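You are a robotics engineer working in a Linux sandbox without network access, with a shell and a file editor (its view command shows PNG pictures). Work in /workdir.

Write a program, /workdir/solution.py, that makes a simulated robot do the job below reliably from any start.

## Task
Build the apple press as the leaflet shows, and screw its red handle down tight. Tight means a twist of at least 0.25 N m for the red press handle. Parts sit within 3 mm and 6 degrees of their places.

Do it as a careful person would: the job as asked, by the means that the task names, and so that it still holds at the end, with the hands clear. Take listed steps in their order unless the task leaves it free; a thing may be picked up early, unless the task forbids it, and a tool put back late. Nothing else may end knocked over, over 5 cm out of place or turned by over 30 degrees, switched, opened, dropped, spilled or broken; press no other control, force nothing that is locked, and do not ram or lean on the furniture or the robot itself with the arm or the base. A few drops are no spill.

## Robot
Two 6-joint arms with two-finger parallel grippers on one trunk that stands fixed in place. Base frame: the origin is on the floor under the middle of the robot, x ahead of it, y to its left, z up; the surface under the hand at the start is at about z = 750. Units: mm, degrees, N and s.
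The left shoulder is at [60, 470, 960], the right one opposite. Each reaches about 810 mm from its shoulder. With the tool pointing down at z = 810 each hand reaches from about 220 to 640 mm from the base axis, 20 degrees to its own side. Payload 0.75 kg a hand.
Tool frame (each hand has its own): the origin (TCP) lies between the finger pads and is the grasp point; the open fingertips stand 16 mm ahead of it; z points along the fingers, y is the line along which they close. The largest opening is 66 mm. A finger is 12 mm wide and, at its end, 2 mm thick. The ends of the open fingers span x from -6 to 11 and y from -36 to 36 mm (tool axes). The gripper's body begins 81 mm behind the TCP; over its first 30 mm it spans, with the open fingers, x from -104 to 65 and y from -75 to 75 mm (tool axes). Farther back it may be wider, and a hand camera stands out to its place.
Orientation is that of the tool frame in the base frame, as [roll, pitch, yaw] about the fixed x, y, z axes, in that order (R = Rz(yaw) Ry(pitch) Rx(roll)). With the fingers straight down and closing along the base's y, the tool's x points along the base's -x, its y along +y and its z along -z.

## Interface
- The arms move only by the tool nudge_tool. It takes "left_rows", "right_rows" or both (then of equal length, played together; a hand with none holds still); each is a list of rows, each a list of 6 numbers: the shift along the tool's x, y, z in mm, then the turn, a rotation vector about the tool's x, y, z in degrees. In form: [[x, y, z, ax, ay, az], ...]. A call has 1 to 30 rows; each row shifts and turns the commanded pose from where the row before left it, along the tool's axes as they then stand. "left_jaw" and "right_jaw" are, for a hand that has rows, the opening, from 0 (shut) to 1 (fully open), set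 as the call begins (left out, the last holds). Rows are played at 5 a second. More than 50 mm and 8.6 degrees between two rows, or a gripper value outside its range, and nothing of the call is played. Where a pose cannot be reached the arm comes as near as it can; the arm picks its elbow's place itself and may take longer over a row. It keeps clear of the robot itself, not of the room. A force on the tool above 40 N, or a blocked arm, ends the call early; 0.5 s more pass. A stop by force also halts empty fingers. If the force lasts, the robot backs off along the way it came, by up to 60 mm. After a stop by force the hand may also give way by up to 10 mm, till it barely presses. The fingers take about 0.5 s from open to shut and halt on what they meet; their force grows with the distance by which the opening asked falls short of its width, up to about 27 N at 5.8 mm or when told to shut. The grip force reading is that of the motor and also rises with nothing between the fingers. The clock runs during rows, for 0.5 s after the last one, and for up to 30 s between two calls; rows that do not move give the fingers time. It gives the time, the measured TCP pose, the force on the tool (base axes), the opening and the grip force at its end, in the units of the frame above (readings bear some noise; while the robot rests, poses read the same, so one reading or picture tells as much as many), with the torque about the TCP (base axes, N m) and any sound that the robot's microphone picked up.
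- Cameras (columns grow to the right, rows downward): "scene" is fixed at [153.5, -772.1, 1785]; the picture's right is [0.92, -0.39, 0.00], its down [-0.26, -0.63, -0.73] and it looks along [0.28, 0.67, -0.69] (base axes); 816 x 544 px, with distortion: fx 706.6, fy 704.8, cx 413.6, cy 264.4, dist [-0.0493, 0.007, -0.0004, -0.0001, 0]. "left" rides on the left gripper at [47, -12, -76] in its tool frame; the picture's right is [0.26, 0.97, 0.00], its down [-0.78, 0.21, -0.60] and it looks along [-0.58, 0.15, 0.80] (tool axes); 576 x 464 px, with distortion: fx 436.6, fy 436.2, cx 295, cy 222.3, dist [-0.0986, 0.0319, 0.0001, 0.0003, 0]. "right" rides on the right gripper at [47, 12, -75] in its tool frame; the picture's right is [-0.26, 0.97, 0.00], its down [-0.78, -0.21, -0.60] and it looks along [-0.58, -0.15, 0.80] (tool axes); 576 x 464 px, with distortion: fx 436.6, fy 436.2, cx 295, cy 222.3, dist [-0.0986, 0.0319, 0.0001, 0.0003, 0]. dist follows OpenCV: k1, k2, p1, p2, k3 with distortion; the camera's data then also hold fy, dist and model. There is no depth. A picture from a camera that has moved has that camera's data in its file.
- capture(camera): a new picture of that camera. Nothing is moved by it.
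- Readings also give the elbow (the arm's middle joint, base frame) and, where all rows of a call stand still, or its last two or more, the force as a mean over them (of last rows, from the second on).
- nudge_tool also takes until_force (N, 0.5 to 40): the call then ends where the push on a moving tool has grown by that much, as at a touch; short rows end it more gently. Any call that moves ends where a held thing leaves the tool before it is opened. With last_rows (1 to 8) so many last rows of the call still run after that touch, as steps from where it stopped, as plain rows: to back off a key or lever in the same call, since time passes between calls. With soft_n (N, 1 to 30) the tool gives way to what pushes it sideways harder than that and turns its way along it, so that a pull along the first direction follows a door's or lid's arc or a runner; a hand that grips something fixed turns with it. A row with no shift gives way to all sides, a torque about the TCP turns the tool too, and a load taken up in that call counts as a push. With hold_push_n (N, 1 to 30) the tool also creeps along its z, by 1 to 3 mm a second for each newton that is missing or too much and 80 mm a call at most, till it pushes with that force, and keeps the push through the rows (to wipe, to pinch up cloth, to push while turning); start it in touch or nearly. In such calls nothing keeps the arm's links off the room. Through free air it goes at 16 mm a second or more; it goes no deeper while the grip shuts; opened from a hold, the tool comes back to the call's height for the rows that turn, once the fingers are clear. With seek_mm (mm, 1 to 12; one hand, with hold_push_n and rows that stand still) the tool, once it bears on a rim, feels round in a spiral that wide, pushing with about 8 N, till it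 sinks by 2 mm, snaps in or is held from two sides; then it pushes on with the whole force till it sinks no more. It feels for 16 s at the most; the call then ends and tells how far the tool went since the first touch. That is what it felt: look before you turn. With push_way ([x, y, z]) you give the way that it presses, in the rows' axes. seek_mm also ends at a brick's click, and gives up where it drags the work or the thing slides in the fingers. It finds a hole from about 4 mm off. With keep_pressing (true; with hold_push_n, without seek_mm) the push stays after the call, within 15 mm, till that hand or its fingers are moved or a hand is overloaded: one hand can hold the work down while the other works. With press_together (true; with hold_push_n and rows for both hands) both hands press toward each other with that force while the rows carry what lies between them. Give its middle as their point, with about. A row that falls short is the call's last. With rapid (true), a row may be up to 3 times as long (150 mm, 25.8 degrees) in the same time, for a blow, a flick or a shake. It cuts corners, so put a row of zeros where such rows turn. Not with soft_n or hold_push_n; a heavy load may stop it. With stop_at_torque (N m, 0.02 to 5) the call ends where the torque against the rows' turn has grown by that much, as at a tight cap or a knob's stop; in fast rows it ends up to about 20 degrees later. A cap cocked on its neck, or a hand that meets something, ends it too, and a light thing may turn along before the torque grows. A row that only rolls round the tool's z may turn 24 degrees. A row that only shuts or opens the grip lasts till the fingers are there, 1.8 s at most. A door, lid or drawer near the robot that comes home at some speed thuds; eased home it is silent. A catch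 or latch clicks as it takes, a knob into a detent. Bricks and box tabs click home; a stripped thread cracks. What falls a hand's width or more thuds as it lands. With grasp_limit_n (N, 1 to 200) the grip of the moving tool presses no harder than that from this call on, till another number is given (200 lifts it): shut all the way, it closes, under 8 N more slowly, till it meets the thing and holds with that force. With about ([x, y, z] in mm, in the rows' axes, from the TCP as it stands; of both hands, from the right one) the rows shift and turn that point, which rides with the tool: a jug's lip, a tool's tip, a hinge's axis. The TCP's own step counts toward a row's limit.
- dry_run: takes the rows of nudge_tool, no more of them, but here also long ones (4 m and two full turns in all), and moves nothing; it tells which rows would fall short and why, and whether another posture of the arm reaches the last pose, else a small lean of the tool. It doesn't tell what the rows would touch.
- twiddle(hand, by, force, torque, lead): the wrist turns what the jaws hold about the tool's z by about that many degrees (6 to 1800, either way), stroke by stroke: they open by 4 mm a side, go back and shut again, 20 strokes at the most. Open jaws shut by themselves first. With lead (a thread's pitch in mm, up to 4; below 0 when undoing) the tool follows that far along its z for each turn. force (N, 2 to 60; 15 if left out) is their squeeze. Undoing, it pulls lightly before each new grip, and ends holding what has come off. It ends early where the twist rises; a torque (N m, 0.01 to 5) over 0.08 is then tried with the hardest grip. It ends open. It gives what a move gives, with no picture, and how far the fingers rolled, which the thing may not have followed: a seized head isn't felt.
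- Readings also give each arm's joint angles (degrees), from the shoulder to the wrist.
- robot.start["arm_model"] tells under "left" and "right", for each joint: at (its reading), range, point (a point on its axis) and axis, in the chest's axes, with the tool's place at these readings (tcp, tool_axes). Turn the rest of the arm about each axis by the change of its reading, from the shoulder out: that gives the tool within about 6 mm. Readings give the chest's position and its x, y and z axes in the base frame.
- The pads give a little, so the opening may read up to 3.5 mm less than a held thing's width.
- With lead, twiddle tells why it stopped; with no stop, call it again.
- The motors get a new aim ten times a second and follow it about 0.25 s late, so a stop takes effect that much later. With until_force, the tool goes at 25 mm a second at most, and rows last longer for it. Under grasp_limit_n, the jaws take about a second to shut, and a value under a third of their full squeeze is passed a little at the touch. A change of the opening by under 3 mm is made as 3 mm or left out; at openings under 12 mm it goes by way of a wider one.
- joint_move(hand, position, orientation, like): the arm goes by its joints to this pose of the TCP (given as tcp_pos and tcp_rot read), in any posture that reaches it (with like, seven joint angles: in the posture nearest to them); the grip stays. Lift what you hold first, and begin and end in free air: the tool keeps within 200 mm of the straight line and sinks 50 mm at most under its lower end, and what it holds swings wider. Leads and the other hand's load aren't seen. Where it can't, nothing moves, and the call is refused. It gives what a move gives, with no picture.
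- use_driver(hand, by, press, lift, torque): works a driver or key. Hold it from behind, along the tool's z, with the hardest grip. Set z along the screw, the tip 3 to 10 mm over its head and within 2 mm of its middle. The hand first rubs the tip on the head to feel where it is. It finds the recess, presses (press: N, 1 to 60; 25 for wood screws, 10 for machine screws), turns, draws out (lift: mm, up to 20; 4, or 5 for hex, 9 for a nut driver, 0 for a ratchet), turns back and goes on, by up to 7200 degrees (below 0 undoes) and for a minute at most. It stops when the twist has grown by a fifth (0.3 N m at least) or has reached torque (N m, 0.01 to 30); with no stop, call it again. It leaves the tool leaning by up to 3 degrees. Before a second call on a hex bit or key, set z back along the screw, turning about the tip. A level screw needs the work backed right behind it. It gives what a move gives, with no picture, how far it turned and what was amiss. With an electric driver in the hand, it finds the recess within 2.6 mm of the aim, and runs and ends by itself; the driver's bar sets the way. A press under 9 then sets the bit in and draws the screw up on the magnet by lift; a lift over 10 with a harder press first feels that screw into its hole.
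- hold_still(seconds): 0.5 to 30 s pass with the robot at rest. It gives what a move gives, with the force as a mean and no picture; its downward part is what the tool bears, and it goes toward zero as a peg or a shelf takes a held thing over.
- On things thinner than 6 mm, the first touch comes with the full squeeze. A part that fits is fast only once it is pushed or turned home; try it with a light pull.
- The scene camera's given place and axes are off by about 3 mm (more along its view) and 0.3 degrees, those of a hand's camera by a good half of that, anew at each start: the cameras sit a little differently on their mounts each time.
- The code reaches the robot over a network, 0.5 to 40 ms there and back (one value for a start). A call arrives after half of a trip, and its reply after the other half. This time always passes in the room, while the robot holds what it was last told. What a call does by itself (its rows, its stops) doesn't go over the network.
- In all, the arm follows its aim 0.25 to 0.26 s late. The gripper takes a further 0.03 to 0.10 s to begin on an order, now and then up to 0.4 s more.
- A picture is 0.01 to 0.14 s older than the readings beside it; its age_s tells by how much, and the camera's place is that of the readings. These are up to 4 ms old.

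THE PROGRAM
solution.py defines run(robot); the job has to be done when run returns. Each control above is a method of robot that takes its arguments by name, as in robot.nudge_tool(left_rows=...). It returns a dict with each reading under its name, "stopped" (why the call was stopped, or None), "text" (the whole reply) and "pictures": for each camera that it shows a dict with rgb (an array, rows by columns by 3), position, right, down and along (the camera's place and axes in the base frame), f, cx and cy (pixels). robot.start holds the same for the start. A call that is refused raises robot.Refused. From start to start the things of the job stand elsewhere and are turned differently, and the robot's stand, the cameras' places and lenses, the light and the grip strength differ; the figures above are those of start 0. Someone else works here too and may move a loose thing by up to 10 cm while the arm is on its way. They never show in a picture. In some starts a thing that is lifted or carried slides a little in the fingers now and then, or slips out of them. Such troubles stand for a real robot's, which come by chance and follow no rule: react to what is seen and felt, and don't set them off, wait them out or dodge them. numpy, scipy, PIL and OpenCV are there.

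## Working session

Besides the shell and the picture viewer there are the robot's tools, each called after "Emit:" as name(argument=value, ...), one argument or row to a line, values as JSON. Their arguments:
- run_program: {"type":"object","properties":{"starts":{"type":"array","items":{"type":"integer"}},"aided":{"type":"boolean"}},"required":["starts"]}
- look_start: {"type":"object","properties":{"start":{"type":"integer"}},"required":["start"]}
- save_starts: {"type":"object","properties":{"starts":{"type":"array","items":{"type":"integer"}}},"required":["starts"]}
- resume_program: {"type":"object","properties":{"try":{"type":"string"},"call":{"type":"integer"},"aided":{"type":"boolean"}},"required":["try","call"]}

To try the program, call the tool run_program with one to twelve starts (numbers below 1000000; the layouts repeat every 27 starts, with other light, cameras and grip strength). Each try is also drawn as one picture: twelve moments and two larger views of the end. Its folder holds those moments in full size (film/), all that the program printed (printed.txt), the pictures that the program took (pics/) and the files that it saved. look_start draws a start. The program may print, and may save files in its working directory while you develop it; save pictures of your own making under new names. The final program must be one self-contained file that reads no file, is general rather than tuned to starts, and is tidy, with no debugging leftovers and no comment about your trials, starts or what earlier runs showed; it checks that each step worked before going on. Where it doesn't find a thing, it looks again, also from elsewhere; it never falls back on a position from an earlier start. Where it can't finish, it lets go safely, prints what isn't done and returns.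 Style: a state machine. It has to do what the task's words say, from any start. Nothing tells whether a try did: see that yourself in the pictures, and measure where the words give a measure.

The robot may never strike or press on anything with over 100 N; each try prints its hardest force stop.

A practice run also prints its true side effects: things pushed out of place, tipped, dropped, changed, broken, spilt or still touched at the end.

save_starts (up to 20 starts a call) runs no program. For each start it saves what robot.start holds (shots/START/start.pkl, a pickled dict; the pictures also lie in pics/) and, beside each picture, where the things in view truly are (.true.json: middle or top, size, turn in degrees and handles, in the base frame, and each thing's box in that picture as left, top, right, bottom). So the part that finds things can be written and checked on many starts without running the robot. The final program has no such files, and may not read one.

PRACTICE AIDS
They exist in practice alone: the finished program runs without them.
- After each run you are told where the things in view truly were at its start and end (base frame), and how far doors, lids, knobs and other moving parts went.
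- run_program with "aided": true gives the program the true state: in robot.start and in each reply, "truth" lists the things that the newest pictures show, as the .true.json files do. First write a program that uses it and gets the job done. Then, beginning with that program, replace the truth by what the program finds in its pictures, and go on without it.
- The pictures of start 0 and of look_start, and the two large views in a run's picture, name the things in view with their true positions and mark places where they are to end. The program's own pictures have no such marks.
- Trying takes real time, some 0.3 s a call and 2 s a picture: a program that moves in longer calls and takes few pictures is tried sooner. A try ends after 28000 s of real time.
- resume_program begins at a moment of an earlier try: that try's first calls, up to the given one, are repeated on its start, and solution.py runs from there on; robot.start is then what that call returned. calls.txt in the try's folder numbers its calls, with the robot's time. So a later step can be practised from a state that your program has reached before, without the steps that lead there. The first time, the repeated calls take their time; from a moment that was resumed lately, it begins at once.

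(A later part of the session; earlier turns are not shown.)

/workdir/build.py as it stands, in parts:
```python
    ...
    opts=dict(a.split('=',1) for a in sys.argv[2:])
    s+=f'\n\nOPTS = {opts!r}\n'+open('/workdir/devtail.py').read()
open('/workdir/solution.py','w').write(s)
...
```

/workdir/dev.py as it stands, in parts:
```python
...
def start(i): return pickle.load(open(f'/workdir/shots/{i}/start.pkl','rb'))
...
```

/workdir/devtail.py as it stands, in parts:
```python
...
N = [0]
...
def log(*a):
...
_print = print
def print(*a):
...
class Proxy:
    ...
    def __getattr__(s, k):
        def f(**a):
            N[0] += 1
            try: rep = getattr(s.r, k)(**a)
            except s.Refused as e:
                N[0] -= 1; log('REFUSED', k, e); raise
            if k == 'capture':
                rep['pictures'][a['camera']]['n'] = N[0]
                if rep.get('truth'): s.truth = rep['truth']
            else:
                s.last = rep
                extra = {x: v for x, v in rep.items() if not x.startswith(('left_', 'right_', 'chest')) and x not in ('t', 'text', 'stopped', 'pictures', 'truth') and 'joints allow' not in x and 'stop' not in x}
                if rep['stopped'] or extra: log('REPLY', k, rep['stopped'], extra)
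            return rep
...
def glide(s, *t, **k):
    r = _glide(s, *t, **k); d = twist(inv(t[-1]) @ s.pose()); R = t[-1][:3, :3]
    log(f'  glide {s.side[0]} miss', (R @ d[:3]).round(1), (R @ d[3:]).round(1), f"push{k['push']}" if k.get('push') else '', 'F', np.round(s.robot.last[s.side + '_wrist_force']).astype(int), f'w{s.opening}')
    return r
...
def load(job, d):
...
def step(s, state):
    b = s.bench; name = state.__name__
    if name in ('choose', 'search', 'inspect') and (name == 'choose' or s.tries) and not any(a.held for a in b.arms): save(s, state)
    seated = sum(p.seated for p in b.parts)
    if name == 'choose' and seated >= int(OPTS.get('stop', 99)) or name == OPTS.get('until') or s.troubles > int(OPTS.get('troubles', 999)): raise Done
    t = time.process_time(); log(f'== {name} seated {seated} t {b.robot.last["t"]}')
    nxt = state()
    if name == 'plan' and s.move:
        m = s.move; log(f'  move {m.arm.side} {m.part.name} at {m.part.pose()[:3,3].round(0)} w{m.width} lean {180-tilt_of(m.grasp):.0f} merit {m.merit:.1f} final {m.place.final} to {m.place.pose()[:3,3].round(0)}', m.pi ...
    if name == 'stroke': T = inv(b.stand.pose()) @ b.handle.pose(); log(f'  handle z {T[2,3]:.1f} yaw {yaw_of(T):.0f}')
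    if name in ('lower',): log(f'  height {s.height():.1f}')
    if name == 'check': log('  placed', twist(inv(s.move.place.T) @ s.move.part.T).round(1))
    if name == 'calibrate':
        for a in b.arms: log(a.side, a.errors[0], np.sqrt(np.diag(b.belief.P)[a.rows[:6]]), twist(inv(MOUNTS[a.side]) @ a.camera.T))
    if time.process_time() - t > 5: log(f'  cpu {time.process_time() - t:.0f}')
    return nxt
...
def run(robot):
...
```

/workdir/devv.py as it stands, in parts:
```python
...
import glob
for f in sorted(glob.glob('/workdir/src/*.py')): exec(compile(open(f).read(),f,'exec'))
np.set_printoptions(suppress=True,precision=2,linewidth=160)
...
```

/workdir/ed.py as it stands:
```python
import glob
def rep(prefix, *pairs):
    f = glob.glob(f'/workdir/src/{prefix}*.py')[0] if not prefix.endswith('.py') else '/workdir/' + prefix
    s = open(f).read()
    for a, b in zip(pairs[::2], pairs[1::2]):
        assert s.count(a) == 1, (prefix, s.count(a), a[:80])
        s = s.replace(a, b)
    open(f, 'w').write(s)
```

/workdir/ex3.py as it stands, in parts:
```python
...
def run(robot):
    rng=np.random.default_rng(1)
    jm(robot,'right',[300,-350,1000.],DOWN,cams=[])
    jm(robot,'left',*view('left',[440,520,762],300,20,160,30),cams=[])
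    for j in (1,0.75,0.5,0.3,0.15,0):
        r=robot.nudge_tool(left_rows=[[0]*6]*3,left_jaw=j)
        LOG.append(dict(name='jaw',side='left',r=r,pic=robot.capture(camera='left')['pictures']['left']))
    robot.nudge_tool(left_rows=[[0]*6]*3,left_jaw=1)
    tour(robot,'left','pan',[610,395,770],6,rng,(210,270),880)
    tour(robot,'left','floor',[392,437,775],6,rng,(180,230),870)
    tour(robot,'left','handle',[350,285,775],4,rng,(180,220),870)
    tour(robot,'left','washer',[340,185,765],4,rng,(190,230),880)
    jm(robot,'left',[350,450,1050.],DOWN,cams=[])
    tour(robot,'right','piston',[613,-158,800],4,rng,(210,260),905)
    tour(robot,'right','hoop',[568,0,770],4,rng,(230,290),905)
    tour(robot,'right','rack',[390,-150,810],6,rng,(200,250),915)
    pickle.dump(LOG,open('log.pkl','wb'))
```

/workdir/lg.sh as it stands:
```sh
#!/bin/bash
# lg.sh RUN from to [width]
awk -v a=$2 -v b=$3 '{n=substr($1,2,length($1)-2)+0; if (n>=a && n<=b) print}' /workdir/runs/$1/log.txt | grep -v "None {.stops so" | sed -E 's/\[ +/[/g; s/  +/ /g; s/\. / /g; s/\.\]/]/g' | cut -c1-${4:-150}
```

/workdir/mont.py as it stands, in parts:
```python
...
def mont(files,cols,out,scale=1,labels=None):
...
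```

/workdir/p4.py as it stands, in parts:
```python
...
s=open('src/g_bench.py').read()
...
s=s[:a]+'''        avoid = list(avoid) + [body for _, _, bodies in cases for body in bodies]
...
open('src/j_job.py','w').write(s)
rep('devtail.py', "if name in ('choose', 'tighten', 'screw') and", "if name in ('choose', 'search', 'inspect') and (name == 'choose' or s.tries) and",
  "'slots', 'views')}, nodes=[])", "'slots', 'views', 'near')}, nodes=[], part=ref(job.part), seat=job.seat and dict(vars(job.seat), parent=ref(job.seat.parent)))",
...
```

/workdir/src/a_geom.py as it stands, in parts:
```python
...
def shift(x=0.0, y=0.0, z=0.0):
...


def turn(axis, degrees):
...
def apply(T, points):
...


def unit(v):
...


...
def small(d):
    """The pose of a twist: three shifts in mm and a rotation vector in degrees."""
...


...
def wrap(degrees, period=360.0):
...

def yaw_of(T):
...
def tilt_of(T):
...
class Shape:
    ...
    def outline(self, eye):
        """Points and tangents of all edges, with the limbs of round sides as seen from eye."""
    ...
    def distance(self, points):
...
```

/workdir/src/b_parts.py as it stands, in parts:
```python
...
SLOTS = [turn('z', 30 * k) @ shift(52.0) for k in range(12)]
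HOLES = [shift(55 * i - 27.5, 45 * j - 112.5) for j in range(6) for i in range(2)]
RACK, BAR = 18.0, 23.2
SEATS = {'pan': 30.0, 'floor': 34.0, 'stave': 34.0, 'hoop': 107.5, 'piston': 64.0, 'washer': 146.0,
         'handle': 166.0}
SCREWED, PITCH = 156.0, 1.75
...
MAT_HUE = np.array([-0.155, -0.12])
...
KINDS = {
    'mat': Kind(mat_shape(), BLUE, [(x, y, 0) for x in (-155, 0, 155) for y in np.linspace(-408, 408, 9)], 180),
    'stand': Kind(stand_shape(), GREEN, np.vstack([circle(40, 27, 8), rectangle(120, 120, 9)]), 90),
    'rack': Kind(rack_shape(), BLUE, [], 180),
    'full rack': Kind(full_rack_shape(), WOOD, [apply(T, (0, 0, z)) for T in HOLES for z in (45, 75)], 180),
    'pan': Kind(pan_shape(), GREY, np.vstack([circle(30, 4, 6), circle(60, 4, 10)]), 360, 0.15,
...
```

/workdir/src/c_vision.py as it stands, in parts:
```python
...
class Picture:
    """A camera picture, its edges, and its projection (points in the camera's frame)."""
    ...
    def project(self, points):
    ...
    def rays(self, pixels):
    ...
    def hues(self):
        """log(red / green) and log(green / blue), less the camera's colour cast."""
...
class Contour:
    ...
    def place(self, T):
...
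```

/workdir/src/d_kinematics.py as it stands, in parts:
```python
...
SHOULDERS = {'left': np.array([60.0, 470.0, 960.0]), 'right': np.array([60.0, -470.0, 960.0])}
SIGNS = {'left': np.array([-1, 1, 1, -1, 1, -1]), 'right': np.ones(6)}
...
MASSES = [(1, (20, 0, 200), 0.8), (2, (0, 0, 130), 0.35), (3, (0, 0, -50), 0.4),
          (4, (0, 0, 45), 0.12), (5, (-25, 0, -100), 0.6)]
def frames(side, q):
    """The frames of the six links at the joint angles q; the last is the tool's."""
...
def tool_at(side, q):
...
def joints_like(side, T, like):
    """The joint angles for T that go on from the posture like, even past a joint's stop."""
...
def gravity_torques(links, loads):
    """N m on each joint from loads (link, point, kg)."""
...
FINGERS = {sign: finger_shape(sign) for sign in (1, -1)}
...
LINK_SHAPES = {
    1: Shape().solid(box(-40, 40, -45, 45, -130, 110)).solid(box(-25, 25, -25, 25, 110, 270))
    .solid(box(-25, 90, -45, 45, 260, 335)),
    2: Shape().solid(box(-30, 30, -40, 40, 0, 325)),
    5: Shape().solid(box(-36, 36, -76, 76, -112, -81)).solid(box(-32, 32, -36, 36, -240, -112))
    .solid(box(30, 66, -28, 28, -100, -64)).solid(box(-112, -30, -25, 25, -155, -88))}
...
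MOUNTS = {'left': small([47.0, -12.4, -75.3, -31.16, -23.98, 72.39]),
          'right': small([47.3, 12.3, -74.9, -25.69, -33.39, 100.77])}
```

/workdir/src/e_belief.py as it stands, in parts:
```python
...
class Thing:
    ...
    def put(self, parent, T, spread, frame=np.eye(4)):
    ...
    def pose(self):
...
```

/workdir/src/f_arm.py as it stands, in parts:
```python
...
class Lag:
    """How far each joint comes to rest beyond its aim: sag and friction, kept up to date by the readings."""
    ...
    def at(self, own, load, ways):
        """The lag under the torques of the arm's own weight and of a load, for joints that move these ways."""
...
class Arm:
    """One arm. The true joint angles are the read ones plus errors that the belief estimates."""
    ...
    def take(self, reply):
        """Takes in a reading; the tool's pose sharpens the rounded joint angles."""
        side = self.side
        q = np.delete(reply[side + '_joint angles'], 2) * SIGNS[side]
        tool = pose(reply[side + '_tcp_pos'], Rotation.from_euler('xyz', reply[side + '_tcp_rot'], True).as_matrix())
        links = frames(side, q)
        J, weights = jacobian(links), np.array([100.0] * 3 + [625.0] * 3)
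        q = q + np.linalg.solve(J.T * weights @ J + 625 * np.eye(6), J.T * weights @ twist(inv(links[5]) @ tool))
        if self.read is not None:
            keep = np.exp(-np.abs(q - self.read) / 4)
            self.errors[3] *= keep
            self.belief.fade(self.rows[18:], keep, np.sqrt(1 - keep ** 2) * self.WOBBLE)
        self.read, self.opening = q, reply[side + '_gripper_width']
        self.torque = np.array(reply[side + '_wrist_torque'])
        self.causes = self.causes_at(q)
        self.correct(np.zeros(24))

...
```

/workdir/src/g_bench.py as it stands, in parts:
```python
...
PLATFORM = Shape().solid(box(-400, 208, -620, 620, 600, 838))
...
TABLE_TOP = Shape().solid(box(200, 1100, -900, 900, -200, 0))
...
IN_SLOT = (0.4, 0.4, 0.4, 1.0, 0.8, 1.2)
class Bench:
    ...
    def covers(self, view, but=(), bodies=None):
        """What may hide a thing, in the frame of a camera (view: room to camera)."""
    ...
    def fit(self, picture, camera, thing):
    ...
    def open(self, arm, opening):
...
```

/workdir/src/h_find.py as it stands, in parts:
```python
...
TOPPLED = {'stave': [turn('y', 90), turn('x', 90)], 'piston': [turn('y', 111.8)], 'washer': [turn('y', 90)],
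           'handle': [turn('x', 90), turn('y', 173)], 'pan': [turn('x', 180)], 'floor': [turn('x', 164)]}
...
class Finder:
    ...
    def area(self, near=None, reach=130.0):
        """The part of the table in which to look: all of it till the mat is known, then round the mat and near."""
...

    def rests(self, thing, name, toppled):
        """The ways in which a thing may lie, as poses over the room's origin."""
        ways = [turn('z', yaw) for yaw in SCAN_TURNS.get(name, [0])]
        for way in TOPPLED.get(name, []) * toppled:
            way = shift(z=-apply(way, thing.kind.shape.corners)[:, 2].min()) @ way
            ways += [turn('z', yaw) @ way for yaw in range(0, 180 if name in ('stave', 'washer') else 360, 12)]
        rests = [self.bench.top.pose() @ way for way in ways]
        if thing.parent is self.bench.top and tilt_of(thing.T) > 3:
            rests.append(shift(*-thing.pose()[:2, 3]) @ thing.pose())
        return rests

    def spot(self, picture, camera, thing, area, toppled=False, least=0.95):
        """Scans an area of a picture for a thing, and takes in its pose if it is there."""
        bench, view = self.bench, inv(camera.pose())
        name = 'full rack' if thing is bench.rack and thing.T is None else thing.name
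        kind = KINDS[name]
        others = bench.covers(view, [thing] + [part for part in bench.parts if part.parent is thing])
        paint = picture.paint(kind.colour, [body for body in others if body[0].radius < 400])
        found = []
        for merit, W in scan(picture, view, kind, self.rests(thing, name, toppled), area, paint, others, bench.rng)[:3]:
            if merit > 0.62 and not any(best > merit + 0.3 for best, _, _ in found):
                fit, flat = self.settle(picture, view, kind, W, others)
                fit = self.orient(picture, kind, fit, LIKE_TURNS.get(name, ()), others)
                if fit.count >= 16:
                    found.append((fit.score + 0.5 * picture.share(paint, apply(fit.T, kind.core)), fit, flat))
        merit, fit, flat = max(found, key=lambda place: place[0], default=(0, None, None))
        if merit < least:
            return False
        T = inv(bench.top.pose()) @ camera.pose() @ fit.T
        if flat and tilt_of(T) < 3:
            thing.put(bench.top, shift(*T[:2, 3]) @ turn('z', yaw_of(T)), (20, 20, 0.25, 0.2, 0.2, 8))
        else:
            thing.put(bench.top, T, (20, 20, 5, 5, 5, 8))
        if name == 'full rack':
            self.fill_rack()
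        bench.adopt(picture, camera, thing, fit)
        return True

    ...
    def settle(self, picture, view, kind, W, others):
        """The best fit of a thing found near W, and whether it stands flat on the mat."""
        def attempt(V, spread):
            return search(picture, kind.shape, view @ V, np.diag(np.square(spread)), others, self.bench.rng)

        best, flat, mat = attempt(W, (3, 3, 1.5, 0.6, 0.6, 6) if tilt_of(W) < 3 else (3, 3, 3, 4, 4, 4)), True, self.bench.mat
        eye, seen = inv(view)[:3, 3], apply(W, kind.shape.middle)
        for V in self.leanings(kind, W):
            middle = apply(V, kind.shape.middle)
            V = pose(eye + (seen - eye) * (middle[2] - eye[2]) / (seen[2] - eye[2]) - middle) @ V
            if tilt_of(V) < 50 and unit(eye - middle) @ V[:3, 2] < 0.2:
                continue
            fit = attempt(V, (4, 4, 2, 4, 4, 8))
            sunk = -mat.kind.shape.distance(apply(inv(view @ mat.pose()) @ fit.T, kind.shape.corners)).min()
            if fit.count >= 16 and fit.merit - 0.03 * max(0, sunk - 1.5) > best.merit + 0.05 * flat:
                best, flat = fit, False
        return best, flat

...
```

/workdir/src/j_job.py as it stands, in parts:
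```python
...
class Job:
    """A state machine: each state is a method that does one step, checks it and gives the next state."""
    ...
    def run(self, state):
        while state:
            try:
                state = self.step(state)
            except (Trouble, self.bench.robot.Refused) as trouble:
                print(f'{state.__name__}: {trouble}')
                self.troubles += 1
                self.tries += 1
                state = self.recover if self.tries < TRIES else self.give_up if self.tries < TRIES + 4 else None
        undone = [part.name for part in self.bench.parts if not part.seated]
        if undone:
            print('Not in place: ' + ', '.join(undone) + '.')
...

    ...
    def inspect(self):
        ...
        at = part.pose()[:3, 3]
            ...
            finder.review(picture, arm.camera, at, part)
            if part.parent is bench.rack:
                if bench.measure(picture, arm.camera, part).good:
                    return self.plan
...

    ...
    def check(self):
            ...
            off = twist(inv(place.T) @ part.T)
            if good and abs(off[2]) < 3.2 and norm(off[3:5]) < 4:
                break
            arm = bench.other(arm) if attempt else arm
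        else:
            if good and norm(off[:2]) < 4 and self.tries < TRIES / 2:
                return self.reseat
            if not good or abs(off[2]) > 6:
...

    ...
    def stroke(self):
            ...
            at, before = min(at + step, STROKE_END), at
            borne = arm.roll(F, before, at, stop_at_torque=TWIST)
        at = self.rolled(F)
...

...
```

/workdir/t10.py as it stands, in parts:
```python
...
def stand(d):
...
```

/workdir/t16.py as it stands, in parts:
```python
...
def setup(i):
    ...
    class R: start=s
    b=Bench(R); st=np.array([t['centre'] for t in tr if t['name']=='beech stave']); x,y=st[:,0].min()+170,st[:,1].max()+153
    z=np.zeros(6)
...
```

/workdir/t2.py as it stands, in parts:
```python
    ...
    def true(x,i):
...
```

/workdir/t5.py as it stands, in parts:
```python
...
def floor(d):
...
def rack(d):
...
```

```bash
cd /workdir && python3 - <<'E'
from ed import rep
rep('h_', "TOPPLED.get(name, []) * toppled:", "TOPPLED.get(name, []) if toppled else []:")
rep('j_', "except (Trouble, self.bench.robot.Refused) as trouble:", "except Exception as trouble:")
rep('devtail.py', "    nxt = state()\n", "    try: nxt = state()\n    except (Trouble, b.robot.Refused): raise\n    except Exception: log('BUG', traceback.format_exc()); _print('BUG', traceback.format_exc()[-500:]); raise\n")
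E
cat > mock.py <<'E'
"""mock.py LAYOUT [skip=N] [slip=NAME:K] [move=NAME] : kinematic stand-in for the simulator, to shake out logic errors. Logs to /tmp/mock_LAYOUT/"""
import sys,os,json,pickle,glob,cv2,numpy as np
from dev import start as load_start
I=int(sys.argv[1]); O=dict(a.split('=',1) for a in sys.argv[2:])
S0=load_start(I); TR=json.load(open(f'/workdir/shots/{I}/pics/000_scene.true.json'))['things']
for f in sorted(glob.glob('/workdir/src/*.py')): exec(compile(open(f).read(),f,'exec'))
OPTS=O; exec(compile(open('/workdir/devtail.py').read(),'devtail','exec'))
D=f'/tmp/mock_{I}{O.get("tag","")}'; os.system(f'rm -rf {D}; mkdir -p {D}'); os.chdir(D)
COL=dict(mat=(130,160,185),rack=(115,145,175),stand=(45,75,50),pan=(190,190,190),floor=(45,45,45),stave=(190,145,90),hoop=(215,215,215),piston=(50,90,55),washer=(210,160,30),handle=(200,45,45),arm=(35,35,35),table=(150,150,150))
class Mock:
    class Refused(Exception): pass
    def __init__(s):
        s.rng=np.random.default_rng(int(O.get('seed',I))); st=np.array([t['centre'] for t in TR if t['name']=='beech stave']); x,y=st[:,0].min()+170,st[:,1].max()+153
        s.stand=shift(x,y,762); s.rack=shift(x-142.5,y-265.5,762)
        s.W=[['mat',shift(x-48,y-5,762)],['stand',s.stand],['rack',s.rack]]+[['stave',s.rack@T] for T in HOLES]
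        dflt=dict(washer=shift(x-170,y+10,762),handle=shift(x-170,y+120,762)@turn('z',I*40),pan=shift(x+40,y+260,762),floor=shift(x-130,y+330,762),hoop=shift(x+30,y-200,762),piston=shift(x,y-350,762))
        for n in dflt:
            t=[t for t in TR if n in t['name'] and n not in('washer','handle')]
            s.W.append([n,shift(*t[0]['centre'][:2],762)@turn('z',t[0]['yaw']-90*(n=='pan'))@shift(-14*(n=='pan')) if t else dflt[n]])
        s.order={a:np.delete(S0[a+'_joint angles'],2)*SIGNS[a] for a in SHOULDERS}; s.q=dict(s.order); s.w={a:66. for a in SHOULDERS}; s.held={}; s.t=0; s.tq=0; s.count={}
        s.err={a:s.rng.normal(0,1,6)*[.4,.4,.5,1,.8,3] for a in SHOULDERS}; s.ways={a:np.zeros(6) for a in SHOULDERS}; s.lag=Lag(); s.slip=None; s.n=0
        s.rays={c:Picture(d).rays(np.stack(np.meshgrid(np.arange(d['rgb'].shape[1]),np.arange(d['rgb'].shape[0])),-1).reshape(-1,2)).reshape(d['rgb'].shape[:2]+(3,)).astype(np.float32) for c,d in S0['pictures'].items()}
        s.lens={c:Picture(d) for c,d in S0['pictures'].items()}; s.start=dict(s.reply(),pictures=S0['pictures'])
    def tool(s,a): return tool_at(a,s.q[a]+s.err[a])
    def reply(s,stopped=None):
        r=dict(t=round(s.t,1),stopped=stopped,text='')
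        for a in SHOULDERS:
            T=tool_at(a,s.q[a]); r.update({a+'_joint angles':np.insert(s.q[a]*SIGNS[a],2,0),a+'_tcp_pos':T[:3,3],a+'_tcp_rot':Rotation.from_matrix(T[:3,:3]).as_euler('xyz',degrees=True),a+'_gripper_width':round(s.w[a],1),a+'_wrist_torque':-s.tq*T[:3,2],a+'_wrist_force':np.zeros(3)})
        return r
    def go(s,a,q):
        d=q-s.order[a]; s.ways[a]=np.where(np.abs(d)>.05,np.sign(d),s.ways[a]); s.order[a]=q; L=frames(a,q)
        ld=[(5,s.held[a][1][:3,3],KINDS[s.held[a][0][0]].kg)] if a in s.held else []
        s.q[a]=q+s.lag.at(gravity_torques(L,MASSES),gravity_torques(L,ld),s.ways[a])
        if a in s.held: s.held[a][0][1]=s.tool(a)@s.held[a][1]
        s.tq=0; h=[w for w in s.W if w[0]=='handle'][0]; T=inv(h[1])@s.tool(a)
        if a=='left' and s.w[a]>60 and norm(T[:2,3])<9 and T[2,3]<BAR+12 and norm((inv(s.stand)@h[1])[:2,3])<1:
            r=wrap(np.degrees(np.arctan2(T[1,0],T[0,0])),180)
            if r<-60:
                h[1]=h[1]@shift(z=PITCH*(r+60)/360)@turn('z',r+60); s.tq=max(0,(762+156-h[1][2,3])/PITCH*360*.035)
    def hold_still(s,seconds): s.t+=seconds; return s.reply()
    def joint_move(s,hand,position,orientation,like):
        s.go(hand,np.delete(like,2)*SIGNS[hand]); s.t+=2
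        if s.slip is not None and hand in s.held:
            s.slip-=1
            if s.slip<0: s.slip=None; s.drop(hand,True); s.w[hand]=0.
        return s.reply()
    def drop(s,a,wild=False):
        w,_=s.held.pop(a); n,W=w; T=inv(s.stand)@W; seats=[]
        if n=='stave': seats=[s.rack@H for H in HOLES]+[s.stand@shift(z=34)@H for H in SLOTS]
        else: seats=[s.stand@shift(z=SEATS[n])]
        seat=min(seats,key=lambda Z:norm((Z-W)[:2,3])); miss=norm((seat-W)[:2,3])
        if miss<5 and not wild:
            per=KINDS[n].period if n in('stave',) else 90 if n in('pan','floor') else 0; y=yaw_of(inv(seat)@W)
            w[1]=seat@turn('z',y-wrap(y,per) if per else y); log(f'  MOCK seated {n} miss {miss:.1f} z {W[2,3]-seat[2,3]:.1f}')
        else:
            R=turn('z',yaw_of(W)); p=W[:3,3].copy()
            if wild and(n=='stave' or 'topple' in O): R=turn('z',s.rng.uniform(0,360))@TOPPLED[n][int(O.get('topple',0))]
            while wild:
                c=apply(shift(p[0],p[1],763-apply(R,KINDS[n].shape.corners)[:,2].min())@R,KINDS[n].shape.outline(np.array([900.,0,0]))[0])
                if min(KINDS[m].shape.distance(apply(inv(V),c)).min() for m,V in s.W[1:] if V is not W)>3 and norm(p[:2]-s.stand[:2,3])>110 and abs(p[0]-s.W[0][1][0,3])<130: break
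                p[:2]=W[:2,3]+s.rng.normal(0,70,2)
            base=762+18*(not wild and KINDS['rack'].shape.distance(apply(inv(s.rack),[[p[0],p[1],770]]))[0]<0)
            w[1]=shift(p[0],p[1],base-apply(R,KINDS[n].shape.corners)[:,2].min())@R; log(f'  MOCK dropped {n} from {W[2,3]-base:.0f} at',w[1][:3,3].round())
    def nudge_tool(s,**k):
        a='left' if 'left_rows' in k else 'right'; T=tool_at(a,s.order[a])
        if a+'_jaw' in k:
            want=k[a+'_jaw']*66
            if a in s.held and want>s.w[a]+1: s.drop(a)
            if a not in s.held and want<s.w[a]:
                P=np.array([(x,y,z) for y in np.arange(-s.w[a]/2,s.w[a]/2,.25) for x in(-4,3,9) for z in(-4,4,10,14)])
                for w in s.W[3:]:
                    ins=KINDS[w[0]].shape.distance(apply(inv(w[1])@s.tool(a),P))<0
                    if ins.any() and np.ptp(P[ins,1])>want:
                        lo,hi=P[ins,1].min(),P[ins,1].max(); want=hi-lo-.7; s.held[a]=(w,shift(y=-(lo+hi)/2)@inv(s.tool(a))@w[1]); c=s.count[w[0]]=s.count.get(w[0],0)+1
                        if f'{w[0]}:{c}' in O.get('slip','').split(','): s.slip=int(O.get('after',0))
                        if f'{w[0]}:{c}' in O.get('slide','').split(','): s.held[a]=(w,small([3,0,4,0,12,0])@s.held[a][1])
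                        break
            if a not in s.held or want>0: s.w[a]=want
        for row in k[a+'_rows']:
            assert norm(row[:3])<=50 and norm(row[3:])<=8.6,row
            T=T@small(row); q=joints_like(a,T,s.order[a]); s.t+=.2
            if np.isfinite(q).all(): s.go(a,q)
            if s.tq>k.get('stop_at_torque',9)+.1: return s.reply('torque')
        s.t+=.5; return s.reply()
    def capture(s,camera):
        if 'move' in O and s.count.get(O.get('when','pan')) and not s.count.get('moved'):
            s.count['moved']=1; w=[w for w in s.W if w[0]==O['move']][0]; w[1]=shift(*json.loads(O.get('by','[20,70]')))@w[1]@turn('z',30)
        C=s.lens['scene'].told if camera=='scene' else s.tool(camera)@MOUNTS[camera]; V=inv(C); rays=s.rays[camera]; H,Wd=rays.shape[:2]
        depth=np.full((H,Wd),1e9,np.float32); im=np.full((H,Wd,3),(120,105,85),np.float32)
        bodies=[(n,KINDS[n].shape,T) for n,T in s.W]+[('table',TABLE_TOP,shift(x=s.stand[0,3]-448,z=750)),('arm',PLATFORM,np.eye(4))]
        for a in SHOULDERS:
            L=frames(a,s.q[a]+s.err[a]); bodies+=[('arm',sh,L[5]@shift(y=g*s.w[a]/2)) for g,sh in FINGERS.items()]+[('arm',sh,L[k]) for k,sh in LINK_SHAPES.items() if a!=camera]
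        for n,sh,T in bodies:
            B=inv(V@T); eye=B[:3,3]
            for j,cs in enumerate(sh.solids):
                c=apply(V@T,cs)
                if c[:,2].max()<5: continue
                px=s.lens[camera].project(c); (u0,v0),(u1,v1)=(np.maximum(px.min(0)-6,0).astype(int),np.maximum(px.max(0)+6,0).astype(int)) if c[:,2].min()>20 and n not in('mat','table') else((0,0),(Wd,H))
                r=rays[v0:v1,u0:u1]@B[:3,:3].T.astype(np.float32)
                if not r.size: continue
                pl=sh.planes[sh.first[j]:(sh.first+[None])[j+1]].astype(np.float32); rate=r@pl[:,:3].T+1e-9; at=-(pl[:,:3]@eye+pl[:,3]).astype(np.float32)/rate
                en=np.where(rate<0,at,-1e9); k=en.argmax(-1); t=en.max(-1); hit=(t<np.where(rate>0,at,1e9).min(-1))&(t>5)&(t<depth[v0:v1,u0:u1])
                nrm=pl[k[hit],:3]; p=eye+r[hit]*t[hit][:,None]; shade=.68+.32*(nrm@T[:3,:3].T)@unit(np.array([.4,.3,.85])); rr=np.hypot(p[:,0],p[:,1]); top=nrm[:,2]>.99
                hole=lambda Ts,a,b:np.any([(np.abs(apply(inv(Z),p)[:,:2])<(a/2,b/2)).all(1) for Z in Ts],0)
                dark={'rack':lambda:hole(HOLES,11.5,23.6),'floor':lambda:hole(SLOTS,10.65,22.7)|hole([np.eye(4)],18.6,18.6),'pan':lambda:hole([np.eye(4)],18.6,18.6)|((p[:,0]>80)&(np.abs(p[:,1])<9.7)),'washer':lambda:rr<7.4,'piston':lambda:rr<6.35}.get(n,lambda:False)()
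                depth[v0:v1,u0:u1][hit]=t[hit]; im[v0:v1,u0:u1][hit]=np.outer(shade*np.where(top&dark,.45,1),COL[n])
        im=np.clip(cv2.GaussianBlur(im,(0,0),.7)+s.rng.normal(0,1.5,im.shape),0,255).astype(np.uint8); cv2.imwrite(f'p{N[0]:04d}.png',im[...,::-1])
        return dict(pictures={camera:dict(S0['pictures'][camera],rgb=im)})
M=Mock()
if 'skip' in O:
    _choose=Job.choose; _cal=Job.calibrate
    def calibrate(s):
        r=_cal(s); b=s.bench; used=[]
        for p in b.parts[:int(O['skip'])]:
            if p.name=='stave':
                s.slots.sort(key=lambda T:-norm((b.floor.pose()@T)[:2,3]-SHOULDERS['left'][:2])); Z=s.slots.pop(0); w=[w for w in M.W if w[0]=='stave' and norm((w[1]-p.pose())[:3,3])<25][0]
                w[1]=M.stand@shift(z=34)@turn('z',180)@Z; p.put(b.floor,Z,IN_SLOT)
            else:
                [w for w in M.W if w[0]==p.name][0][1]=M.stand@shift(z=SEATS[p.name])@turn('z',180); p.put(b.stand,shift(z=SEATS[p.name])@turn('z',180+wrap(yaw_of(b.stand.T),90)-yaw_of(b.stand.T)),np.full(6,.3))
            p.seated=True
        return r
    calibrate.__name__='calibrate'; Job.calibrate=calibrate
_print('mock',I,O); run(M)
E
(timeout 560 python3 mock.py 2 skip=16 > /tmp/m1.txt 2>&1 & timeout 560 python3 mock.py 15 skip=14 move=handle when=piston by=[10,60] > /tmp/m2.txt 2>&1; wait); tail -n 20 /tmp/m1.txt /tmp/m2.txt
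```

```text
==> /tmp/m1.txt <==
mock 2 {'skip': '16'}
[102] survey: the stand, the mat or the rack is not found
[205] survey: the stand, the mat or the rack is not found
[294] survey: the stand, the mat or the rack is not found
[395] survey: the stand, the mat or the rack is not found
[489] survey: the stand, the mat or the rack is not found
[579] survey: the stand, the mat or the rack is not found
[672] survey: the stand, the mat or the rack is not found
[764] survey: the stand, the mat or the rack is not found
[862] survey: the stand, the mat or the rack is not found
[960] survey: the stand, the mat or the rack is not found
[1056] survey: the stand, the mat or the rack is not found
[1162] survey: the stand, the mat or the rack is not found
[1271] survey: the stand, the mat or the rack is not found
[1361] survey: the stand, the mat or the rack is not found
[1462] survey: the stand, the mat or the rack is not found
[1563] survey: the stand, the mat or the rack is not found
[1566] Not in place: pan, floor, stave, stave, stave, stave, stave, stave, stave, stave, stave, stave, stave, stave, hoop, piston, washer, handle.
[1566] The handle is not screwed tight.
seated 0 troubles 16 real 509 cpu 506

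==> /tmp/m2.txt <==
mock 15 {'skip': '14', 'move': 'handle', 'when': 'piston', 'by': '[10,60]'}
[95] survey: the stand, the mat or the rack is not found
[190] survey: the stand, the mat or the rack is not found
[283] survey: the stand, the mat or the rack is not found
[377] survey: the stand, the mat or the rack is not found
[479] survey: the stand, the mat or the rack is not found
[589] survey: the stand, the mat or the rack is not found
[685] survey: the stand, the mat or the rack is not found
[789] survey: the stand, the mat or the rack is not found
[884] survey: the stand, the mat or the rack is not found
[987] survey: the stand, the mat or the rack is not found
[1085] survey: the stand, the mat or the rack is not found
[1189] survey: the stand, the mat or the rack is not found
[1292] survey: the stand, the mat or the rack is not found
[1387] survey: the stand, the mat or the rack is not found
[1488] survey: the stand, the mat or the rack is not found
[1588] survey: the stand, the mat or the rack is not found
[1591] Not in place: pan, floor, stave, stave, stave, stave, stave, stave, stave, stave, stave, stave, stave, stave, hoop, piston, washer, handle.
[1591] The handle is not screwed tight.
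seated 0 troubles 16 real 503 cpu 496
```

```bash
cd /workdir && head -14 /tmp/mock_2/log.txt | cut -c1-140; grep -c found /tmp/mock_2/log.txt; ls /tmp/mock_2/p*.png | head -3; python3 - <<'E'
import glob,cv2
from mont import mont
f=sorted(glob.glob('/tmp/mock_2/p*.png'))
mont([cv2.resize(cv2.imread(x),(576,464)) for x in (f[0],f[3],f[8])],3,'v/a.png',0.8)
E
```

```text
[0] == survey seated 0 t 0
[1]   swing l [  0. -64. 156.   0.  38.   0.] miss [-0. -0.  0.  0.  0.  0.] w66.0
[2]   swing r [  0. -64. 156.   0.  38.   0.] miss [ 0. -0.  0. -0.  0. -0.] w66.0
[4]   found s stand n488 s0.84 [533.2 183.6 761.1] yaw 0.3 tilt 0.1
[4]   found s hoop n255 s0.96 [510.4 -38.  760.6] yaw 2.4 tilt 0.0
[4]   found s piston n235 s0.94 [ 550.7 -188.4  760.6] yaw -0.1 tilt 0.0
[4]   found s washer n111 s0.95 [362.4 195.5 760.6] yaw -0.2 tilt 0.0
[4]   found s handle n99 s0.91 [362.2 307.2 760.7] yaw 79.9 tilt 0.0
[5]   swing l [-65. -64. 156.   0.  38.   0.] miss [ 0. -0.  0.  0.  0.  0.] w66.0
[6]   swing r [-65. -64. 156.   0.  38.   0.] miss [-0. -0.  0. -0.  0. -0.] w66.0
[9]   swing r [-26. -24. 143.  23.  91. -39.] miss [ 0.  0.  0. -0.  0.  0.] w66.0
[12]   swing r [ 28. -15. 129.  35.  76.  10.] miss [0. 0. 0. 0. 0. 0.] w66.0
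[14]   found r rack n934 s0.65 [ 395.9 -179.3  760.4] yaw 178.1 tilt 0.0
[15]   swing r [ 49.   8. 102.  38.  39. 116.] miss [-0. -0.  0.  0.  0.  0.] w66.0
24
/tmp/mock_2/p0004.png
/tmp/mock_2/p0008.png
/tmp/mock_2/p0011.png
```

View /workdir/v/a.png

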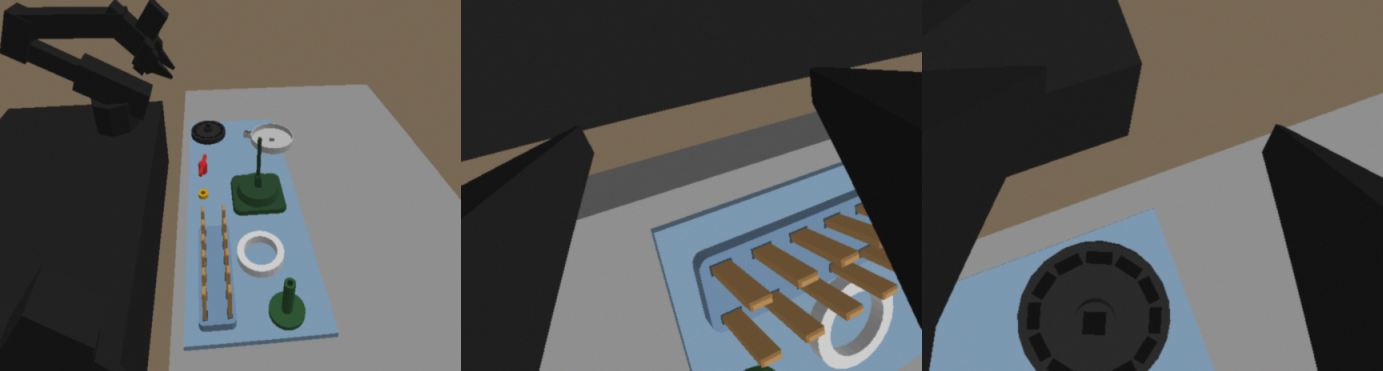

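```bash
cd /workdir && cat > t25.py <<'E'
from devv import *
from dev import start
out=[]
for i in range(40):
    s=start(i); pic=Picture(s['pictures']['scene']); h=pic.hues(); light=pic.smooth.sum(2)
    c=np.median(h[light>=np.percentile(light,85)],axis=0)
    tr=json.load(open(f'shots/{i}/pics/000_scene.true.json'))['things']; st=np.array([t['centre'] for t in tr if t['name']=='beech stave']); x,y=st[:,0].min()+170,st[:,1].max()+153
    P=np.array([(x-48+a,y-5+b,762) for a in range(-150,151,10) for b in range(-400,401,10)],float); px=pic.project(apply(inv(pic.told),P)).astype(int); hm=h[px[:,1],px[:,0]]
    hm=hm[norm(hm-c-MAT_HUE,axis=1)<0.12]; out.append(np.r_[np.median(hm,0)-c,c,light[px[:,1],px[:,0]].max()/np.percentile(light,85)])
out=np.array(out); print(out.min(0).round(3),out.max(0).round(3),out.mean(0).round(3))
E
python3 t25.py; sed -i 's/table=(150,150,150)/table=(205,205,205)/; s/pan=(190,190,190)/pan=(170,170,170)/; s/mat=(130,160,185),rack=(115,145,175)/mat=(135,159,181),rack=(118,142,165)/' mock.py
python3 - <<'E'
from ed import rep
rep('j_', "finder.spot(picture, camera, thing, finder.area())\n            if all", "finder.spot(picture, camera, thing, finder.area(), least=0.95 if camera is bench.scene else 1.2)\n            if all")
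E
(timeout 300 python3 mock.py 2 skip=16 troubles=3 > /tmp/m1.txt 2>&1 & timeout 300 python3 mock.py 15 skip=14 move=handle when=piston by=[10,60] troubles=3 > /tmp/m2.txt 2>&1; wait); tail -n 20 /tmp/m1.txt /tmp/m2.txt
```

```text
[-0.18 -0.17 -0.07 -0.06  1.27] [-0.13 -0.11  0.06  0.06  1.94] [-0.15 -0.12 -0.   -0.    1.61]
==> /tmp/m1.txt <==
mock 2 {'skip': '16', 'troubles': '3'}
[357] stroke: the handle does not go down
[359] The handle is not screwed tight.
seated 18 troubles 1 real 119 cpu 118

==> /tmp/m2.txt <==
mock 15 {'skip': '14', 'move': 'handle', 'when': 'piston', 'by': '[10,60]', 'troubles': '3'}
[86] check: the hoop is not in its place
[125] plan: no way to take the hoop to its place
[127] plan: no way to take the hoop to its place
[129] plan: no way to take the hoop to its place
seated 14 troubles 4 real 109 cpu 113
```

```bash
cd /workdir && ln -sfn /tmp/mock_2 runs/m2; ln -sfn /tmp/mock_15 runs/m15; ./lg.sh m2 80 135 130 | grep -v "see . \(pan\|floor\|stand\)" | head -50; ./lg.sh m15 44 90 130 | grep -v "see . \(pan\|floor\|stand\|rack\)\|swing" | tail -32
```

```text
[80] jaws l 0.0 -> 27.8
[81] glide l miss [0.2 0.8 -0.1] [0 0 0.1] F [0 0 0] w27.8
[81] == carry seated 17 t 87.8
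[82] swing r [30 -55 145 -31 30 -61] miss [0 0 -0 0 0 -0] w66.0
[83] swing l [-37 3 99 11 84 61] miss [0 -0 -0 0 0 0] w27.8
[84] swing l [-36 39 48 11 88 114] miss [-0 0 -0 -0 0 0] w27.8
[85] swing r [62 34 103 18 -66 152] miss [0 -0 0 0 -0 0] w66.0
[85] == align seated 17 t 95.8
[87] see r handle n55 s0.91 u0 d302 OK off [0.7 0.3 0.1 0.1 0 -0.2] sd [2 1 1.8 1.7 2.8 1.1]
[89] see l rack n117 s0.98 u0 d445 OK off [0.3 0.2 -0.1 0 0 0 ] sd [1 0.9 1.2 0.3 0.3 0.2]
[89] see l handle n77 s0.97 u0 d110 OK off [-0.5 -0.2 0 -0.1 0.1 0.1] sd [1 0.4 0.7 0.6 0.4 0.4]
[89] == lower seated 17 t 96.8
[90] glide l miss [0.1 0.4 -0.4] [0 0.1 0 ] F [0 0 0] w27.8
[91] glide l miss [-1.2 0.3 13.6] [-0.9 -0.9 0.1] push3 F [0 0 0] w27.8
[92] glide l miss [1.9 -0.5 -0.9] [-0.3 -0 0.3] push3 F [0 0 0] w27.8
[92] height -0.9
[92] == release seated 17 t 100.9
[93] glide l miss [-2.8 -0.4 -11.5] [0.7 1.3 -0.2] F [0 0 0] w27.8
[94] MOCK seated handle miss 1.7 z -12.9
[94] jaws l 33.3 -> 33.3
[95] glide l miss [0.4 0.6 -0.3] [0.2 -0.1 0.1] F [0 0 0] w33.3
[95] == check seated 17 t 105.0
[97] see r handle n79 s0.91 u0 d310 OK off [0.4 0.1 0.2 -0.2 0.1 0.1] sd [1 0.8 3 1.2 1.2 2 ]
[97] placed [0.2 0 0.2 -0.2 0.1 0.1]
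[97] == choose seated 18 t 105.5
[97] == screw seated 18 t 105.5
[98] swing l [-31 41 41 0 94 -32] miss [-0 0 -0 0 -0 -0] w33.3
[99] jaws l 66.0 -> 66.0
[99] == stroke seated 18 t 108.4
[101] see l handle n103 s0.94 u1 d148 OK off [-0.4 0.3 -0 0.1 -0.1 0 ] sd [0.9 0.6 0.7 0.5 0.4 0.4]
[103] see r handle n81 s0.91 u0 d310 OK off [0.2 0 -0.1 -0.1 0.1 0 ] sd [0.7 0.3 0.3 0.3 0.3 0.3]
[104] glide l miss [0.1 0.2 -0.1] [0 0 0] F [0 0 0] w66.0
[105] glide l miss [0.8 0.3 0.1] [0 -0.2 0 ] F [0 0 0] w66.0
[105] roll -32 120 twist 0.00
[106] glide l miss [0.7 1.2 0 ] [-0 -0 0.1] F [0 0 0] w66.0
[107] glide l miss [0.1 -0.5 0.1] [-0.2 0 0 ] F [0 0 0] w66.0
[107] roll 90 -90 twist 0.00
[107] handle z 165.7 yaw -91
[107] == stroke seated 18 t 125.8
[109] see l handle n101 s0.92 u0 d148 OK off [0 -0 0.1 0.3 -0.1 0.2] sd [0.6 0.6 0.8 1 1 8 ]
[111] see r handle n104 s0.95 u0 d310 OK off [-0 0 0 -0.1 0 0 ] sd [0.5 0.5 0.5 0.4 0.4 0.3]
[112] glide l miss [-0.7 -1.1 -0 ] [0 -0 -0.3] F [0 0 0] w66.0
[114] glide l miss [0.5 0.4 0 ] [0.1 -0.1 0 ] F [0 0 0] w66.0
[114] roll -90 120 twist 0.00
[115] glide l miss [0.7 1.2 0 ] [0 -0 0.1] F [0 0 0] w66.0
[116] glide l miss [-0.2 -0.3 -0.1] [-0.1 0.1 0 ] F [0 0 0] w66.0
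[116] roll 90 -90 twist 0.00
[116] handle z 164.9 yaw 89
[116] == stroke seated 18 t 145.3
[118] see l handle n103 s0.92 u0 d148 OK off [-0 0 -0 -0.3 0.1 0.1] sd [0.6 0.5 0.8 1 1 8 ]
[54] see r hoop n52 s0.84 u5 d155 OK off [-0.2 0.6 -0.7 -0.1 -0.5 0.2] sd [0.8 0.7 0.9 0.3 0.3 7.8]
[54] see r piston nothing
[54] == grasp seated 14 t 62.5
[55] jaws r 40.0 -> 40.0
[56] glide r miss [-0 -0 -0] [0 0 -0] F [0 0 0] w40.0
[57] glide r miss [0.3 0.1 0.1] [0 -0.1 -0 ] F [0 0 0] w40.0
[58] jaws r 0.0 -> 18.6
[59] glide r miss [-1.2 1.1 -0.4] [-0 0.1 0.1] F [0 0 0] w18.6
[59] == carry seated 14 t 69.0
[67] == align seated 14 t 85.0
[69] see l hoop n219 s0.89 u0 d190 OK off [-0.3 -0.6 -0.2 -0.1 0.2 -0.5] sd [1.7 4.2 4.9 4.5 4.9 3.7]
[69] see l piston n186 s0.89 u0 d397 OK off [-0 0.1 -0.2 0 0.1 -0.1] sd [0.7 1 0.8 0.3 0.3 6.9]
[69] == lower seated 14 t 85.5
[70] glide r miss [0.6 0.4 0.4] [0.1 -0.1 -0 ] F [0 0 0] w18.6
[71] glide r miss [-1.4 -2.8 -4.3] [-0.7 -0 0.5] push3 F [0 0 0] w18.6
[71] height -4.5
[71] == release seated 14 t 87.9
[72] glide r miss [-2.8 -3.8 -8.8] [-0.8 0.7 0.1] F [0 0 0] w18.6
[73] MOCK dropped hoop from -14 at [436 -118 780]
[73] jaws r 24.1 -> 24.1
[74] glide r miss [0.5 0.3 0.3] [0 -0.1 -0 ] F [0 0 0] w24.1
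[74] == check seated 14 t 92.0
[76] see l hoop n193 s0.88 u83 d207 BAD off [-7.7 -1.1 -0.2 0.1 -0.1 -0 ] sd [0.8 0.9 3 1.2 1.2 2 ]
[80] see l hoop n201 s0.91 u50 d319 BAD off [-7.2 -1.5 -1.6 -0.4 -0.3 -0.1] sd [1 1 5 3 3 3]
[84] jaws r 66.0 -> 66.0
[86] see r hoop n178 s0.86 u45 d204 BAD off [-7.2 -0.8 -0.6 0.1 -0.2 0.4] sd [1.1 1 5 3 3 3 ]
[86] PRINT check: the hoop is not in its place
[86] == recover seated 14 t 104.4
[86] == inspect seated 14 t 104.4
[88] see r piston nothing
[88] see r hoop n178 s0.86 u45 d204 BAD off [-7.1 -0.9 -0.7 0.2 -0.2 -0.9] sd [1.1 1 5 3 3 3 ]
[88] == search seated 14 t 104.9
```

```bash
cd /workdir && ./lg.sh m2 135 400 130 | grep "roll\|handle z" | tr '\n' ';' | cut -c1-1500; python3 - <<'E'
from ed import rep
rep('h_', "if thing.parent is self.bench.top and tilt_of(thing.T) > 3:", "if thing.T is not None and not self.flat(thing.pose()):",
"        if flat and tilt_of(T) < 3:", "        if flat and self.flat(camera.pose() @ fit.T):",
"    def rests(self", '''    def flat(self, W):
        """Whether a thing at this pose stands upright at the level of the mat."""
        return tilt_of(W) < 3 and abs(W[2, 3] - self.bench.top.T[2, 3]) < 7

    def rests(self''',
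"(3, 3, 1.5, 0.6, 0.6, 6) if tilt_of(W) < 3 else", "(3, 3, 1.5, 0.6, 0.6, 6) if self.flat(W) else",
"name = 'full rack' if thing is bench.rack and thing.T is None else thing.name", "name = 'full rack' if thing is bench.rack else thing.name",
"bench.covers(view, [thing] + [part for part in bench.parts if part.parent is thing])", "bench.covers(view, [thing])")
rep('j_', "            if part.parent is bench.rack:\n", "            if part.name == 'stave' and part.parent is bench.rack:\n",
'''            if good and abs(off[2]) < 3.2 and norm(off[3:5]) < 4:
                break
''', '''            if good and abs(off[2]) < 3.2 and norm(off[3:5]) < 4:
                break
            if not place.final and part.name != 'stave':
                self.views = []
                return self.inspect
''')
rep('mock.py', "M=Mock()\n", "M=Mock()\n_g2=Arm.glide\nArm.glide=lambda s,*t,push=0,**k:_g2(s,*t,**k)\n")
E
```

```text
[141] roll -90 120 twist 0.00;[143] roll 90 -90 twist 0.00;[143] handle z 162.3 yaw -91;[150] roll -90 120 twist 0.00;[152] roll 90 -90 twist 0.00;[152] handle z 161.4 yaw 89;[159] roll -90 120 twist 0.00;[161] roll 90 -90 twist 0.00;[161] handle z 160.5 yaw -91;[168] roll -90 120 twist 0.00;[170] roll 90 -90 twist 0.00;[170] handle z 159.6 yaw 89;[177] roll -90 120 twist 0.00;[179] roll 90 -90 twist 0.00;[179] handle z 158.7 yaw -91;[186] roll -90 120 twist 0.00;[188] roll 90 -90 twist 0.00;[188] handle z 157.9 yaw 89;[195] roll -90 120 twist 0.00;[197] roll 90 -90 twist 0.00;[197] handle z 157.0 yaw -91;[203] roll -90 -78 twist 0.00;[204] roll -78 -66 twist 0.00;[205] roll -66 -54 twist 0.00;[206] roll -54 -42 twist 0.00;[207] roll -42 -30 twist 0.00;[208] roll -30 -18 twist 0.00;[209] roll -18 -6 twist 0.00;[210] roll -6 6 twist 0.00;[211] roll 6 18 twist 0.00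;[212] roll 18 30 twist 0.00;[213] roll 30 42 twist 0.00;[214] roll 42 54 twist 0.00;[215] roll 54 66 twist 0.00;[216] roll 66 78 twist 0.00;[217] roll 78 90 twist 0.00;[218] roll 90 102 twist inf;[221] roll 66 -114 twist 0.00;[221] handle z 156.2 yaw 113;[227] roll -114 -102 twist 0.00;[228] roll -102 -90 twist 0.00;[229] roll -90 -78 twist inf;[232] roll -111 -111 twist 0.00;[232] handle z 156.2 yaw 110;[238] roll -111 -99 twist 0.00;[239] roll -99 -87 twist 0.00;[240] roll -87 -75 twist inf;[243] roll -111 -111 twist 0.00;[243] handle z 156.2 yaw 109;[249] roll -111 -99 twist 0.00;[250] roll -99 -87 twist 0.00;[251
```

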